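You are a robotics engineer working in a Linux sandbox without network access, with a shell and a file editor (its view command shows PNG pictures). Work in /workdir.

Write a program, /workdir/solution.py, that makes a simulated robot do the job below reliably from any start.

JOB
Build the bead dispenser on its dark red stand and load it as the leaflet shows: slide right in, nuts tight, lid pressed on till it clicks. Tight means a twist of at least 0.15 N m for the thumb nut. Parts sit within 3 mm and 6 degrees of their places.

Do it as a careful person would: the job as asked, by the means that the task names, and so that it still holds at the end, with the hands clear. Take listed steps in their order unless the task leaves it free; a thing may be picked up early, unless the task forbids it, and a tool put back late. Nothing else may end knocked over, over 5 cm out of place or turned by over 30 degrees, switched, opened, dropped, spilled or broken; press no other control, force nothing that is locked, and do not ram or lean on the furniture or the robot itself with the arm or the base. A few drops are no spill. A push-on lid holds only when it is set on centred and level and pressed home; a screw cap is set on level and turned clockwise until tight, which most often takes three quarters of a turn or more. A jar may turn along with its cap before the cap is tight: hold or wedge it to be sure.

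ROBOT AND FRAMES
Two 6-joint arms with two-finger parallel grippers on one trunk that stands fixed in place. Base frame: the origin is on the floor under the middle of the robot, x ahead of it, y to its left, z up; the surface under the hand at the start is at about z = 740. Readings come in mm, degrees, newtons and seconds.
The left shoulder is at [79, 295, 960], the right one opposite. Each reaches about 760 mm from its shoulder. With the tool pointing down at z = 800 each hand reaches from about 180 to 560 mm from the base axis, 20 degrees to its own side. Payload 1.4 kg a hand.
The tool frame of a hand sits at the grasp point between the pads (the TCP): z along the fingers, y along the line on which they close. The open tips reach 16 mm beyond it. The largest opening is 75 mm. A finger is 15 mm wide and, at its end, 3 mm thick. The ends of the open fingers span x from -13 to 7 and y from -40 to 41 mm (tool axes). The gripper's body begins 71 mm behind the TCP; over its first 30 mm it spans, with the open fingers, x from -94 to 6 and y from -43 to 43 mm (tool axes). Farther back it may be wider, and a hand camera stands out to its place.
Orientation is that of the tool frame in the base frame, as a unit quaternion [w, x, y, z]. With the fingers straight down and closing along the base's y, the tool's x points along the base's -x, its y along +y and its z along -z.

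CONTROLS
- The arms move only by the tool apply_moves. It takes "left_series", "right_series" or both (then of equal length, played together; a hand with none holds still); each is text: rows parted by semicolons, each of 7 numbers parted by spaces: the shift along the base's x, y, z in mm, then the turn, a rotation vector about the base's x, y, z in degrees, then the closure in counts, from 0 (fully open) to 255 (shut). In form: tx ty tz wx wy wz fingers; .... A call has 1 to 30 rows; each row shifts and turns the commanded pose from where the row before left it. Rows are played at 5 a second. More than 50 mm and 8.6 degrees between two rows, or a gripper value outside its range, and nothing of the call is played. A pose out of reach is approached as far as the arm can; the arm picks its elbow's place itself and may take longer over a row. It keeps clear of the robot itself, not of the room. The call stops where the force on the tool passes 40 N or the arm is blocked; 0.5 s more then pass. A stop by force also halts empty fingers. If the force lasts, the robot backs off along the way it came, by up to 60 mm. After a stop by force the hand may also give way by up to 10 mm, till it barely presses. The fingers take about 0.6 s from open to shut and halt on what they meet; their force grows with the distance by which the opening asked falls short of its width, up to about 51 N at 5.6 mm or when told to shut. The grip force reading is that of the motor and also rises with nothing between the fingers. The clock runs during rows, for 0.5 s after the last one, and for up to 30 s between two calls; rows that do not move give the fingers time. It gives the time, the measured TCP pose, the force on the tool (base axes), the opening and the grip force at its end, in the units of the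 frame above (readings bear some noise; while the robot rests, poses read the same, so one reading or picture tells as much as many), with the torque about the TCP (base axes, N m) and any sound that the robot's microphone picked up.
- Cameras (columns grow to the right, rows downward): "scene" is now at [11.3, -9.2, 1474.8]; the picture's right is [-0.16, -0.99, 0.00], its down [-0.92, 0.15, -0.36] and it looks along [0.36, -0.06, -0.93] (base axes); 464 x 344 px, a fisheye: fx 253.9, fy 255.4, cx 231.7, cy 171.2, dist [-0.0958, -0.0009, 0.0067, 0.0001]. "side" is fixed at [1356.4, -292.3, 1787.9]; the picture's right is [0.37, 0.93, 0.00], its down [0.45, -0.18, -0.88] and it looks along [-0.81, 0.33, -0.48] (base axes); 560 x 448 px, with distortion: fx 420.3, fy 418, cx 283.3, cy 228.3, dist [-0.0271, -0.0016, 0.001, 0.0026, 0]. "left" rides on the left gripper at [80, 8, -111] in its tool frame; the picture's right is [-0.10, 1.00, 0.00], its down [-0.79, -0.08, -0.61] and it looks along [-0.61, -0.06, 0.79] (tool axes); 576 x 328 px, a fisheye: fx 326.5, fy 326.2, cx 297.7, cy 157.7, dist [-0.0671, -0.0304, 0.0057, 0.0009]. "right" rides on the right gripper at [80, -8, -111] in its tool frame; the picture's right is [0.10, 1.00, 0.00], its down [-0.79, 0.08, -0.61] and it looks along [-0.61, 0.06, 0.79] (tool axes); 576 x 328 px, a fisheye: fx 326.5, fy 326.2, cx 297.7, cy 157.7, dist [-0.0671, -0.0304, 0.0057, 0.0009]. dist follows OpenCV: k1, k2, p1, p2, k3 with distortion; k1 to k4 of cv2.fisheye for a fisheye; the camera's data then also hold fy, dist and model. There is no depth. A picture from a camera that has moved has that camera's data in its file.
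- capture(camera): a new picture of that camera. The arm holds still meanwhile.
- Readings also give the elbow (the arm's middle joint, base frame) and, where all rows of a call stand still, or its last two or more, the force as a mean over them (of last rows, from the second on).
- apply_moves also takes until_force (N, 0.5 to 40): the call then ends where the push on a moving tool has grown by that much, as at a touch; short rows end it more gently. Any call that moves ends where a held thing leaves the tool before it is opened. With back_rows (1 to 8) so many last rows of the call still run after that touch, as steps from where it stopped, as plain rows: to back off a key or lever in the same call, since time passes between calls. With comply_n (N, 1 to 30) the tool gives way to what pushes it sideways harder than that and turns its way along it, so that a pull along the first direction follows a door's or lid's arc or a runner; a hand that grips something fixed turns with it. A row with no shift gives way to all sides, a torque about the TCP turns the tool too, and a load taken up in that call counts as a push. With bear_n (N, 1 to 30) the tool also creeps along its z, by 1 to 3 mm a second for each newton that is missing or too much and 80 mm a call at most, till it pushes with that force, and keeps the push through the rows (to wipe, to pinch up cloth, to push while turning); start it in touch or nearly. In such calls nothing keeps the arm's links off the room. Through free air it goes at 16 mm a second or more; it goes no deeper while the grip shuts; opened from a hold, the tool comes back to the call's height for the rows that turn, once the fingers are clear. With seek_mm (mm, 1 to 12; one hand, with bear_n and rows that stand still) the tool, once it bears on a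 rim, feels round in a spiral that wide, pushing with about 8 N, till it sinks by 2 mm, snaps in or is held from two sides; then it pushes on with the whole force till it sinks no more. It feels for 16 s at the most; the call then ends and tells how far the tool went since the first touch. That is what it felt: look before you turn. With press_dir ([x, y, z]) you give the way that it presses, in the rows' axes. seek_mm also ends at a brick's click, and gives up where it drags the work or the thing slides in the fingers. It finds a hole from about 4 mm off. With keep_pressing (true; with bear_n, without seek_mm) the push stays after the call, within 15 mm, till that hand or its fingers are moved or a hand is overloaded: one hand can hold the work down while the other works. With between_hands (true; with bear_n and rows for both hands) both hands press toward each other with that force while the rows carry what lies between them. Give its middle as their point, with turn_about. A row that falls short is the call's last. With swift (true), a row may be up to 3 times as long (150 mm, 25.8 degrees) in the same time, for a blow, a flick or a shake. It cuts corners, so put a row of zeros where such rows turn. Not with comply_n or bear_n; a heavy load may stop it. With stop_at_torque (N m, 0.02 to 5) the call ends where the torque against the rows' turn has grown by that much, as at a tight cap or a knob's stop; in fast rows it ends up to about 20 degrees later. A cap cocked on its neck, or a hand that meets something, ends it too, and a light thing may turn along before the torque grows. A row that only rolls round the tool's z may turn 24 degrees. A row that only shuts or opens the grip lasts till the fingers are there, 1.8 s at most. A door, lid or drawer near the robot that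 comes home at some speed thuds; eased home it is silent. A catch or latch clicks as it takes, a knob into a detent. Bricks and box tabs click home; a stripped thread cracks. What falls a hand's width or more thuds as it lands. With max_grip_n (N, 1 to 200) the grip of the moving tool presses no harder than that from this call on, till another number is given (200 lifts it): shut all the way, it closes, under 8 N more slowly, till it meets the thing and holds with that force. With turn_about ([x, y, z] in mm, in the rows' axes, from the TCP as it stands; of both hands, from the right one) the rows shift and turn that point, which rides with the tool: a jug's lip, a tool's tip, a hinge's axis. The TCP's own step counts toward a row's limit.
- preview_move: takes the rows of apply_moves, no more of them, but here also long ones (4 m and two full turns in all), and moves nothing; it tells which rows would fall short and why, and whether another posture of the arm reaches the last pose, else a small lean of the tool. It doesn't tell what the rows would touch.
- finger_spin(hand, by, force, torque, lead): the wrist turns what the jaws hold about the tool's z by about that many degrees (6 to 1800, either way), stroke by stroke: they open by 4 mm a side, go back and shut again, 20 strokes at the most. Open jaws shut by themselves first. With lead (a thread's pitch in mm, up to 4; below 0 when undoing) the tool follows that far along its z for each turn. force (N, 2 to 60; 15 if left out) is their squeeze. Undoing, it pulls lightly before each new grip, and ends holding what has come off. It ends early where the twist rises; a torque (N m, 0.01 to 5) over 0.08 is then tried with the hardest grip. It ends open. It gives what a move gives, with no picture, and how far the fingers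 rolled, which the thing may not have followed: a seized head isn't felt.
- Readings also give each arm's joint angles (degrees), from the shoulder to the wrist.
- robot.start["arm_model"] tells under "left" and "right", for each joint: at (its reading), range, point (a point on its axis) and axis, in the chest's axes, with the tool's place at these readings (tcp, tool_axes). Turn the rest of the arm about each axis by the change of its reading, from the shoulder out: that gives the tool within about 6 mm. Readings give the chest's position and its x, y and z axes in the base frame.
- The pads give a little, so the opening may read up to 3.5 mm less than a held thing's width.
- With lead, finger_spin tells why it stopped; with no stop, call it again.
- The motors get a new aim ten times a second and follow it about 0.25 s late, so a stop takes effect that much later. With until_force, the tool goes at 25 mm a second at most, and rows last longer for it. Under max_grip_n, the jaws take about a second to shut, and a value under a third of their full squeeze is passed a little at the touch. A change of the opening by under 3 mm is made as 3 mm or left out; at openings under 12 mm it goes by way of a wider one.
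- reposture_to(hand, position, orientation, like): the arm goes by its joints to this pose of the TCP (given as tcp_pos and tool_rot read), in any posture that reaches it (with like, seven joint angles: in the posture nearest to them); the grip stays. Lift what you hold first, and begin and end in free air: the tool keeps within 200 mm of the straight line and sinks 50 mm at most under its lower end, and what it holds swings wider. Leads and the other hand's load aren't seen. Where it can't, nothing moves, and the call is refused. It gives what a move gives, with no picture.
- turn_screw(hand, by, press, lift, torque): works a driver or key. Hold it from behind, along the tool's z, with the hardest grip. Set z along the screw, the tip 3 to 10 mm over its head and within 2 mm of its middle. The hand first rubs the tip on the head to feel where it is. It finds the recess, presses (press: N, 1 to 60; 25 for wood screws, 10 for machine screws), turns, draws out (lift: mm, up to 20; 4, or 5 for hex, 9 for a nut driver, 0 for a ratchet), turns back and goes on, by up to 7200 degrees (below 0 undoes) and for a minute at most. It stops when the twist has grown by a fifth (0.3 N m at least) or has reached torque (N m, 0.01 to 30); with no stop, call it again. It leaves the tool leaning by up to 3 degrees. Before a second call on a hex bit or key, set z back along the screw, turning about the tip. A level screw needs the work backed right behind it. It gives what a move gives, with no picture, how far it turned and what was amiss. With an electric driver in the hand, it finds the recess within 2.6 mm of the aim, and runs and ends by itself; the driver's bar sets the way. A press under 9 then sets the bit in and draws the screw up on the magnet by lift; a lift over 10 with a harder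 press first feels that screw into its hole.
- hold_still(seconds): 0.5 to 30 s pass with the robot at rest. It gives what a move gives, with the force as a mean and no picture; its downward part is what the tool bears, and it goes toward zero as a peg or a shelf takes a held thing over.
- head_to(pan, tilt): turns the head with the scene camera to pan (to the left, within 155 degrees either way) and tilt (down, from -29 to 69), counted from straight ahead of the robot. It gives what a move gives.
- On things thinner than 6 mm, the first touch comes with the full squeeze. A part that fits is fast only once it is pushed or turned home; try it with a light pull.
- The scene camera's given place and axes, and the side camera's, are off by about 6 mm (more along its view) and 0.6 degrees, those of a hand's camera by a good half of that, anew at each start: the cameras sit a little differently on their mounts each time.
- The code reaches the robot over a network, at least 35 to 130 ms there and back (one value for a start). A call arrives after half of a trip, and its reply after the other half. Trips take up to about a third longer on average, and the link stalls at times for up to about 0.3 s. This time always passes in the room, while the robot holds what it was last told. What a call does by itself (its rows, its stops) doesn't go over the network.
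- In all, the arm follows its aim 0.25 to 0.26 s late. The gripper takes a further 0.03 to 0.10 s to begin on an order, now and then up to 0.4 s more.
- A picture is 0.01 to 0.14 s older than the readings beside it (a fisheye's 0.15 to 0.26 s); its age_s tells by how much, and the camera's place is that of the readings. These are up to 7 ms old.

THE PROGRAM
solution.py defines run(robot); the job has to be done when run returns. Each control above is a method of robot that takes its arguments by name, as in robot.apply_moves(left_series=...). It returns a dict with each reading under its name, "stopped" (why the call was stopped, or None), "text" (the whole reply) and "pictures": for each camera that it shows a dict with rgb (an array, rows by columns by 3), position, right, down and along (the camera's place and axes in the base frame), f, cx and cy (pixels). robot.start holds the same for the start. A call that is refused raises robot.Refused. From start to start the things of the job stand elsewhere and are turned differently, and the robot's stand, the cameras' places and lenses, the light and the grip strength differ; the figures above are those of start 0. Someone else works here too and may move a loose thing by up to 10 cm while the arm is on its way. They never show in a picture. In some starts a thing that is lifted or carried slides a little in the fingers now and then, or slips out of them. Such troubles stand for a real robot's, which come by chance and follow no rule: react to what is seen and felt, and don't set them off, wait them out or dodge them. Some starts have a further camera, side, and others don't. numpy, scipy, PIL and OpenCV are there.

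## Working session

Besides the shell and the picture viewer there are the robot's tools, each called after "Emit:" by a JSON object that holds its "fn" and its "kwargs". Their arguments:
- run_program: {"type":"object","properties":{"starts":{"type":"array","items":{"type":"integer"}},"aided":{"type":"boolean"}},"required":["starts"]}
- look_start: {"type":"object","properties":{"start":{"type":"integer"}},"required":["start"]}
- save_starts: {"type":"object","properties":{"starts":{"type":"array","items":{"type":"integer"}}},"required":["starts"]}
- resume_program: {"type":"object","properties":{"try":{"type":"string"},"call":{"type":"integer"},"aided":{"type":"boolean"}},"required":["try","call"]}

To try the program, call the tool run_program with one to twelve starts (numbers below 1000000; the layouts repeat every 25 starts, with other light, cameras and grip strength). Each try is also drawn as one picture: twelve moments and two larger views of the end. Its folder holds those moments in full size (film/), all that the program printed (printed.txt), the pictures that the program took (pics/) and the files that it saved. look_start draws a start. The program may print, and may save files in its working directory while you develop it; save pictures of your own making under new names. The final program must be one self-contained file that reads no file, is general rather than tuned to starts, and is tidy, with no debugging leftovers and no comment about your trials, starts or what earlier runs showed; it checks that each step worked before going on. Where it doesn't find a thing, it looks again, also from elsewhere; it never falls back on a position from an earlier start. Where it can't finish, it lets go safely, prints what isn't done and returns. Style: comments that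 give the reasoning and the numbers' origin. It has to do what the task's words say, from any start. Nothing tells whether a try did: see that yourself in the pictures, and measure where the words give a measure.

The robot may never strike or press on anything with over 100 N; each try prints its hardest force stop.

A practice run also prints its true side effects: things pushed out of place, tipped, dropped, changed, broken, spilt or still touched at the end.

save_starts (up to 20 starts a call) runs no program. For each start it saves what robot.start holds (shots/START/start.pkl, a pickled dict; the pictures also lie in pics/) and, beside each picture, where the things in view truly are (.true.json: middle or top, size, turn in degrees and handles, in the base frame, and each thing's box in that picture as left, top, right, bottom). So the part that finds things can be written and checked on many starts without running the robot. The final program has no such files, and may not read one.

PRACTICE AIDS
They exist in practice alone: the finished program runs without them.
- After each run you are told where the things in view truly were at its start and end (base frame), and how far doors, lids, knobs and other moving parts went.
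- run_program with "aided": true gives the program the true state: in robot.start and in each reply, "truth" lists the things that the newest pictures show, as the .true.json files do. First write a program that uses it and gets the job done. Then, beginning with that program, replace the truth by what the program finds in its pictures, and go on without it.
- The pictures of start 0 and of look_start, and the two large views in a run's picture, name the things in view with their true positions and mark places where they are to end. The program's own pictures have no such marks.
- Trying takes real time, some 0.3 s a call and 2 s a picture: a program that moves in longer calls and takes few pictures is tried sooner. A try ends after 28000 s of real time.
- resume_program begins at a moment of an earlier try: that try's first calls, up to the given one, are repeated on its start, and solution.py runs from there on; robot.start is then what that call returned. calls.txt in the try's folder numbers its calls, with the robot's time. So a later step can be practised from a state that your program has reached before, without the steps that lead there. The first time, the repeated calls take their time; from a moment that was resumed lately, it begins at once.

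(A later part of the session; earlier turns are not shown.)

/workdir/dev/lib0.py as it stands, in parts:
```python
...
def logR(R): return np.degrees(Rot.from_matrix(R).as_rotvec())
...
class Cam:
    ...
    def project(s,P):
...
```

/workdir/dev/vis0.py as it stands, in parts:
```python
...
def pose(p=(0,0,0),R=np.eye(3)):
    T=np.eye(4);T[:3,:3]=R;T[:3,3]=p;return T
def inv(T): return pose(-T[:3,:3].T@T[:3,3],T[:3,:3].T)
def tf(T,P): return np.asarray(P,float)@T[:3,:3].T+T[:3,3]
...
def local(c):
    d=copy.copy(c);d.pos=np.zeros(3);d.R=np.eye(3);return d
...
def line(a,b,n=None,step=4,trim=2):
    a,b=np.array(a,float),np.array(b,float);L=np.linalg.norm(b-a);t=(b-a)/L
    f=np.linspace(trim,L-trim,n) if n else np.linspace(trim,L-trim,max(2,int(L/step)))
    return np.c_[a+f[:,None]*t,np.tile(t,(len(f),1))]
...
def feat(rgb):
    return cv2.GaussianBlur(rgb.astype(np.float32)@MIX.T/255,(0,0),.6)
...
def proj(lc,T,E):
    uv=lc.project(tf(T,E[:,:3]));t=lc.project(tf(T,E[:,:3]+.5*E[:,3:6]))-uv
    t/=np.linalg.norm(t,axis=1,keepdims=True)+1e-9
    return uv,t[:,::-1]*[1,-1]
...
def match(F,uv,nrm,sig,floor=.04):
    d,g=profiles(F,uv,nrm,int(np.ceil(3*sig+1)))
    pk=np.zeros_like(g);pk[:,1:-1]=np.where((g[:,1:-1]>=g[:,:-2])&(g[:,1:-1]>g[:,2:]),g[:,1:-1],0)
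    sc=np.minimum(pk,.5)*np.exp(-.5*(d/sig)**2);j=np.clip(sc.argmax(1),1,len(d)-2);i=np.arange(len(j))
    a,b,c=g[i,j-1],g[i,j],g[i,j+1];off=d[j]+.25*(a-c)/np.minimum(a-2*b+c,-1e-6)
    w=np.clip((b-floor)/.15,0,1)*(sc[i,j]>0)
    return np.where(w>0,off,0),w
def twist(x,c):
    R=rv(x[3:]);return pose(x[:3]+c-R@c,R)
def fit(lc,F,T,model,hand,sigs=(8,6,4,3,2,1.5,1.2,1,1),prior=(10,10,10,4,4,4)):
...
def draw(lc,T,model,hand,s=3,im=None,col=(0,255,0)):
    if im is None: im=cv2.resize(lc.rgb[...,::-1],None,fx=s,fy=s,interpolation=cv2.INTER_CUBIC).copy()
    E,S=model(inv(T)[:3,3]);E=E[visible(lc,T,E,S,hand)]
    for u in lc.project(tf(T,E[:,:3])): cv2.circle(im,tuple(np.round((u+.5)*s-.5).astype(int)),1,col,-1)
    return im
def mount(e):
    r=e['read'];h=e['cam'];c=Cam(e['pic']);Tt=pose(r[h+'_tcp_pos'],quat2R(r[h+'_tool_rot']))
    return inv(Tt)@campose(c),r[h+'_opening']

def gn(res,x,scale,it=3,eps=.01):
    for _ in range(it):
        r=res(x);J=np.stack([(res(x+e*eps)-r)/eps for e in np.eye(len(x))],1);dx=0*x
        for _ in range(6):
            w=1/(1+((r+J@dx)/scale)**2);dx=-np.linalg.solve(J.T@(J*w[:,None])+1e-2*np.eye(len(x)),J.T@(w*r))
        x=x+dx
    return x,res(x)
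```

View /workdir/tmp/m.png

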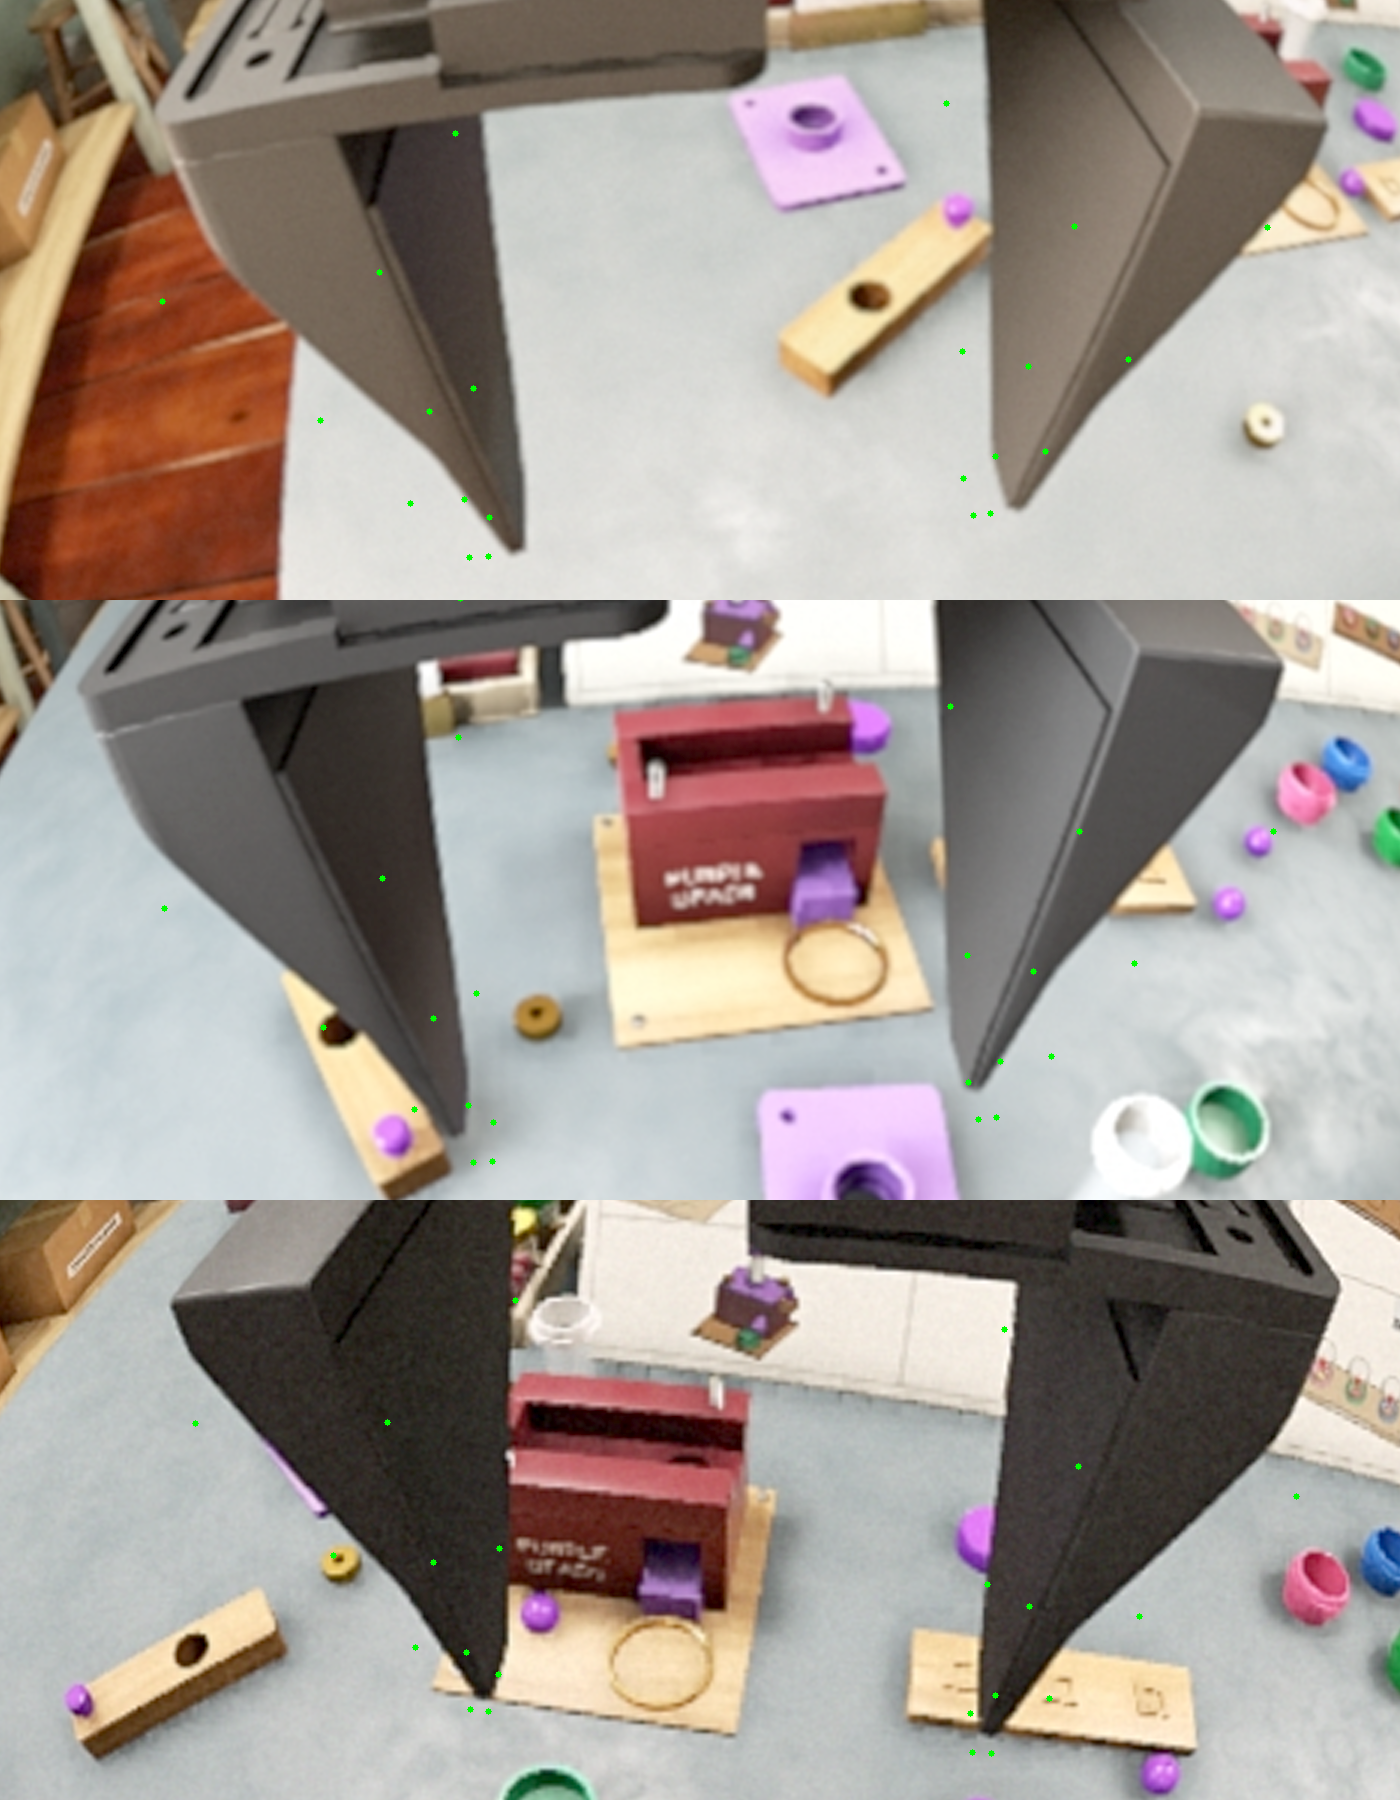

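```bash
cd /workdir; cat > tmp/cal_f.py <<'E'
import sys,glob,json; sys.path.insert(0,'/workdir/dev')
from vis0 import *
def G(d): return type('d',(),d)
def fingers(d,w=75):
    g=G(d);E=[]
    for s in(1,-1):
        P=lambda x,t,z:(x,s*(w/2+t),z)
        E+=[line(P(g.xf,g.t1,14),P(g.xf,g.t2,-3),10,trim=0),line(P(g.xf,g.t3,-10),P(g.xf,g.t4,-36),12,trim=0),line(P(g.xb1,0,2),P(g.xb2,0,-34),16,trim=0),line(P(g.xf-.5,.6,g.zt),P(g.xf-.5,1.2,g.zt),3,trim=0),line(P(g.xf,g.t5,-46),P(g.xf,g.t6,-52),4,trim=0),line(P(g.xc1,0,14),P(g.xc2,0,10),3,trim=0)]
    return np.vstack(E)
D=dict(xf=7,t1=2,t2=5.5,t3=8,t4=22,xb1=-13,xb2=-48,zt=15.5,t5=26,t6=26,xc1=1,xc2=-3)
V=[];Ts=[];T0=[]
for s in range(20):
    d=pickle.load(open(f'/workdir/shots/{s}/start.pkl','rb'))
    for h in('left','right'):
        e=dict(read=d,cam=h,pic=d['pictures'][h]);M,w=mount(e);lc=local(Cam(e['pic']));F=feat(lc.rgb);best=None
        for dx in(0,-4,4):
            for dy in(0,-4,4):
                T,q=fit(lc,F,pose([dx,dy,0])@inv(M),lambda eye:(fingers(D),[]),None,prior=(4,4,4,.4,.4,.4),sigs=(6,4,3,2,1.5))
                if best is None or q['good']>best[1]: best=T,q['good']
        V.append((lc,F));Ts.append(best[0]);T0.append(inv(M))
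keys=[k for k in D if k not in('xf',)]
for sig in (3,3,2,2,1.5,1.2,1):
    obs=[]
    for (lc,F),T in zip(V,Ts):
        uv,n=proj(lc,T,fingers(D));off,w=match(F,uv,n,sig);obs.append((lc,uv+off[:,None]*n,n,w))
    def unpack(x):
        d=dict(D);d.update(zip(keys,x[:len(keys)]))
        return d,[twist(v,np.zeros(3))@T for v,T in zip(x[len(keys):].reshape(-1,6),Ts)]
    def res(x):
        d,TT=unpack(x);E=fingers(d)[:,:3];r=[]
        for (lc,q,n,w),T,Ta in zip(obs,TT,T0): r+=[((lc.project(tf(T,E))-q)*n).sum(1)*np.sqrt(w),logR(T[:3,:3]@Ta[:3,:3].T)*.6,(inv(T)[:3,3]-inv(Ta)[:3,3])*.08]
        return np.concatenate(r)
    x,r=gn(res,np.r_[[D[k] for k in keys],np.zeros(6*len(V))],.4*sig,1);D,Ts=unpack(x)
print(np.median(np.abs(r[r!=0])).round(2),{k:round(float(v),2) for k,v in D.items()})
X=np.array([np.r_[inv(T)[:3,3]-inv(Ta)[:3,3],logR(T[:3,:3]@Ta[:3,:3].T)] for T,Ta in zip(Ts,T0)])
print(X[:8]);print(X[::2].mean(0),X[1::2].mean(0),X.std(0),np.abs(X).max(0))
cv2.imwrite('/workdir/tmp/m.png',np.vstack([cv2.rotate(draw(V[k][0],Ts[k],lambda eye:(fingers(D),[]),None),cv2.ROTATE_180)[150:700,100:1500] for k in(12,3)]))
E
time python3 tmp/cal_f.py
```

```text
0.15 {'xf': 7.0, 't1': 1.68, 't2': 4.54, 't3': 4.97, 't4': 15.06, 'xb1': -18.59, 'xb2': -42.45, 'zt': 14.36, 't5': 19.08, 't6': 21.28, 'xc1': -7.37, 'xc2': -11.27}
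[[-2.38  1.39 -3.04 -1.33 -0.19 -0.14]
 [-3.98  0.69  0.81 -1.12  0.14  0.23]
 [-2.64 -3.59  4.7  -1.24 -0.05 -0.46]
 [-4.69  0.69  1.57 -1.07 -0.05  0.08]
 [-1.29 -4.22 -4.64 -0.68  0.05  0.2 ]
 [-5.34 -0.09  1.52 -0.89 -0.14 -0.06]
 [ 0.41 -1.84 -2.79 -1.45 -0.06 -0.17]
 [-4.65 -0.05  5.05 -1.24 -0.61 -0.26]]
[-3.13 -0.12 -0.83 -1.34 -0.16 -0.06] [-3.65 -0.33  0.71 -1.39 -0.29 -0.09] [2.65 2.91 3.22 0.72 0.46 0.37] [9.66 9.47 9.62 5.31 2.18 1.2 ]
real	0m8.738s
user	0m9.687s
sys	0m0.132s
```

View /workdir/tmp/m.png

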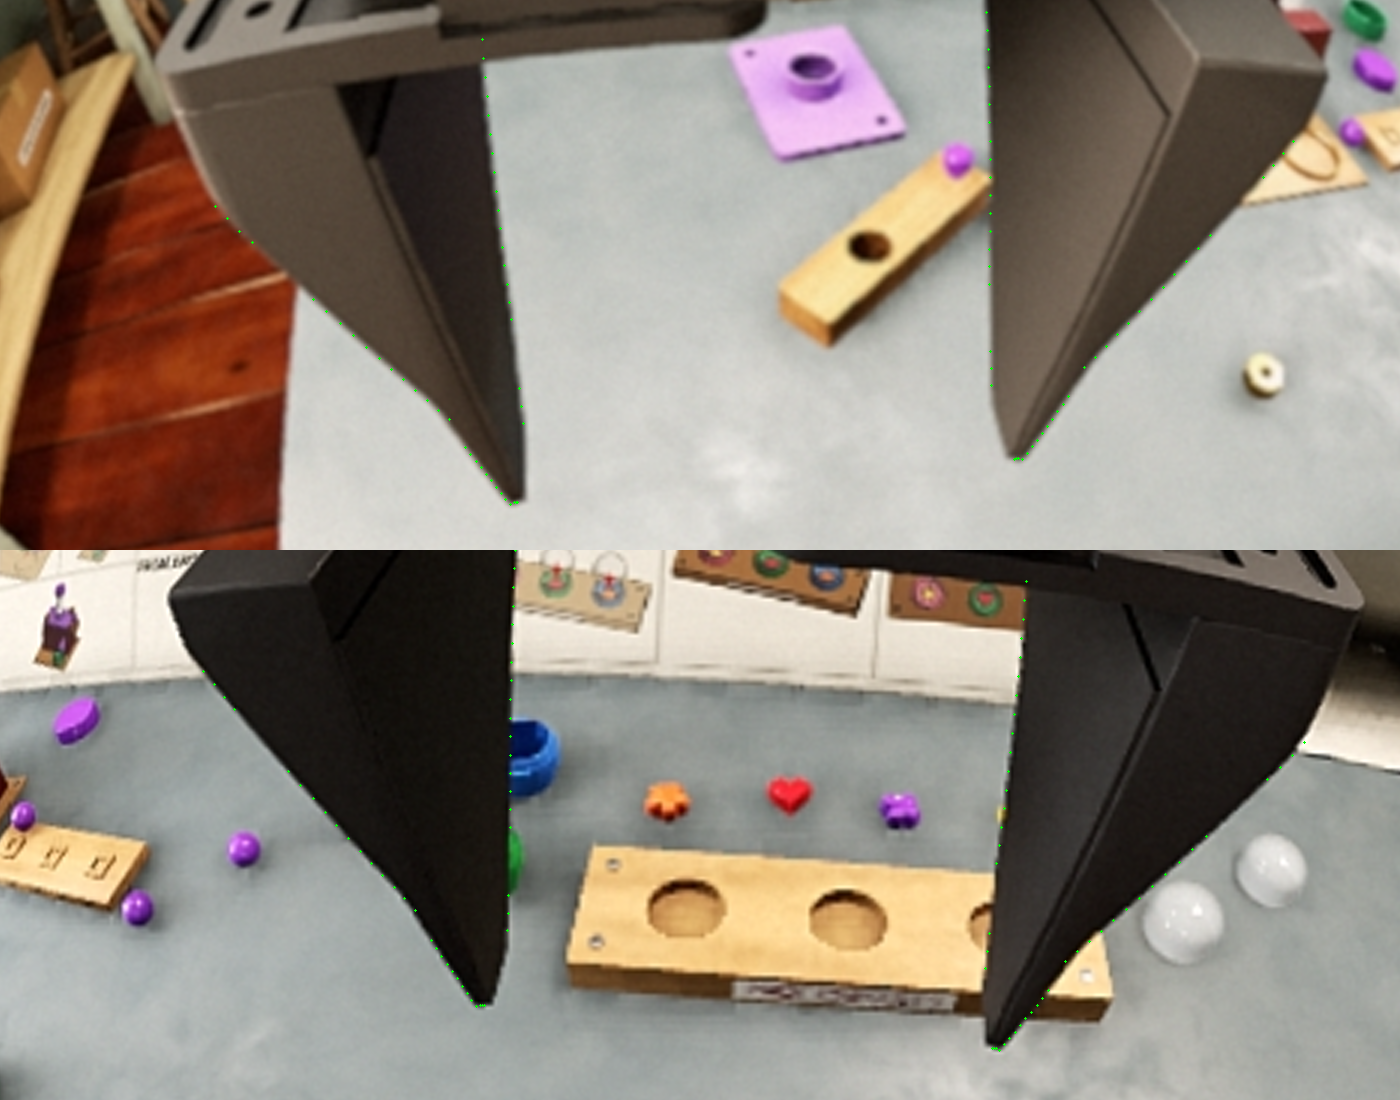

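```bash
cd /workdir; python3 - <<'E'
s=open('tmp/cal_f.py').read()
a=s.index("        E+=[");b=s.index("    return np.vstack(E)")
s=s[:a]+"""        E+=[line(P(g.xf,g.t1,g.zt-1.5),P(g.xf2,g.t2,-3),10,trim=0),line(P(g.xf2,g.t3,-12),P(g.xf3,g.t4,-36),12,trim=0),line(P(g.xb1,0,0),P(g.xb2,0,-30),16,trim=0),line(P(g.xf-.5,.6,g.zt),P(g.xf-.5,1.2,g.zt),3,trim=0),line(P(g.xc1,0,14),P(g.xc2,0,12),3,trim=0)]
"""+s[b:]
s=s.replace("D=dict(xf=7,t1=2,t2=5.5,t3=8,t4=22,xb1=-13,xb2=-48,zt=15.5,t5=26,t6=26,xc1=1,xc2=-3)","D=dict(xf=7,xf2=7,xf3=7,t1=1.7,t2=4.5,t3=5.5,t4=15,xb1=-18,xb2=-40,zt=14.4,xc1=-3,xc2=-6)")
s=s.replace("not in('xf',)","not in()")
s=s.replace("        return np.concatenate(r)\n    x,r","        r+=[np.mean([np.r_[inv(T)[:3,3]-inv(Ta)[:3,3],logR(T[:3,:3]@Ta[:3,:3].T)*8] for T,Ta in zip(TT,T0)],0)*.3]*20\n        return np.concatenate(r)\n    x,r").replace("(3,3,2,2,1.5,1.2,1)","(4,4,3,3,3,2,2,1.5,1.2,1,1)")
open('tmp/cal_f.py','w').write(s)
E
python3 tmp/cal_f.py
```

```text
0.12 {'xf': 6.79, 'xf2': 8.36, 'xf3': 12.03, 't1': 2.34, 't2': 3.72, 't3': 4.59, 't4': 10.13, 'xb1': -17.38, 'xb2': -36.21, 'zt': 13.27, 'xc1': -3.86, 'xc2': -6.65}
[[ 0.98 -0.22 -3.83 -0.16 -0.88 -0.24]
 [-0.52  2.42  0.13  0.15  0.9   0.3 ]
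 [ 0.44 -4.5   3.99 -0.05 -0.51 -0.55]
 [-1.47  2.24  0.89  0.13  0.63  0.16]
 [ 2.11 -5.14 -5.24  0.56 -0.38  0.08]
 [-1.94  1.73  0.83  0.36  0.66  0.02]
 [ 3.81 -1.53 -3.48 -0.13 -0.1  -0.62]
 [-1.43  1.42  4.26 -0.03  0.06 -0.15]]
[ 0.15 -1.39 -0.84 -0.   -0.74 -0.18] [-0.16  1.31  0.71 -0.    0.49  0.05] [2.47 2.45 2.97 0.24 0.7  0.31] [6.77 6.49 5.91 0.56 1.36 0.7 ]
```

```bash
cd /workdir; python3 - <<'E'
s=open('tmp/cal_f.py').read()
a=s.index("        E+=[");b=s.index("    return np.vstack(E)")
s=s[:a]+"""        P=lambda x,t,z:(x,s*(w/2+t)+g.y0,z)
        E+=[line(P(g.xf,g.t1,g.zt-1.5),P(g.xf,g.t2,-3),10,trim=0),line(P(g.xf,g.t3,-12),P(g.xf,g.t4,-24),6,trim=0),line(P(g.xb1,g.tb,0),P(g.xb2,g.tb,-22),12,trim=0),line(P(g.xf-.5,.6,g.zt),P(g.xf-.5,1.2,g.zt),4,trim=0),line(P(g.xc1,0,14),P(g.xc2,0,12),4,trim=0)]
"""+s[b:]
s=s.replace("xf2=7,xf3=7,","y0=0,tb=0,").replace("t4=15,","t4=10.5,").replace("xb2=-40","xb2=-33")
s=s.replace("        r+=[np.mean(","        for k in(0,1): r+=[np.mean(").replace("for T,Ta in zip(TT,T0)],0)*.3]*20","for T,Ta in zip(TT[k::2],T0[k::2])],0)*.3]*10").replace("Ta[:3,:3].T)*.6","Ta[:3,:3].T)*1.2")
open('tmp/cal_f.py','w').write(s)
E
python3 tmp/cal_f.py
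```

```text
0.12 {'xf': 6.57, 'y0': -0.14, 'tb': 0.61, 't1': 2.6, 't2': 5.37, 't3': 6.85, 't4': 11.62, 'xb1': -19.85, 'xb2': -33.81, 'zt': 13.91, 'xc1': -3.81, 'xc2': -6.5}
[[ 0.85  2.04 -3.87 -0.2  -0.03 -0.11]
 [-0.63  0.85  0.11  0.08  0.38  0.19]
 [ 0.63 -3.72  4.13 -0.01 -0.17 -0.5 ]
 [-1.54  0.55  0.8   0.06  0.07  0.08]
 [ 2.08 -4.22 -5.48  0.47 -0.02  0.15]
 [-2.31 -0.15  0.69  0.18  0.02 -0.09]
 [ 4.31  0.83 -3.07  0.13  0.74 -0.8 ]
 [-1.22  0.24  4.34  0.03 -0.31 -0.26]]
[ 0.15  0.27 -0.81 -0.01 -0.1  -0.08] [-0.17 -0.31  0.77 -0.02 -0.04 -0.05] [2.76 2.61 2.96 0.21 0.24 0.29] [7.35 5.58 6.08 0.71 0.74 0.8 ]
```

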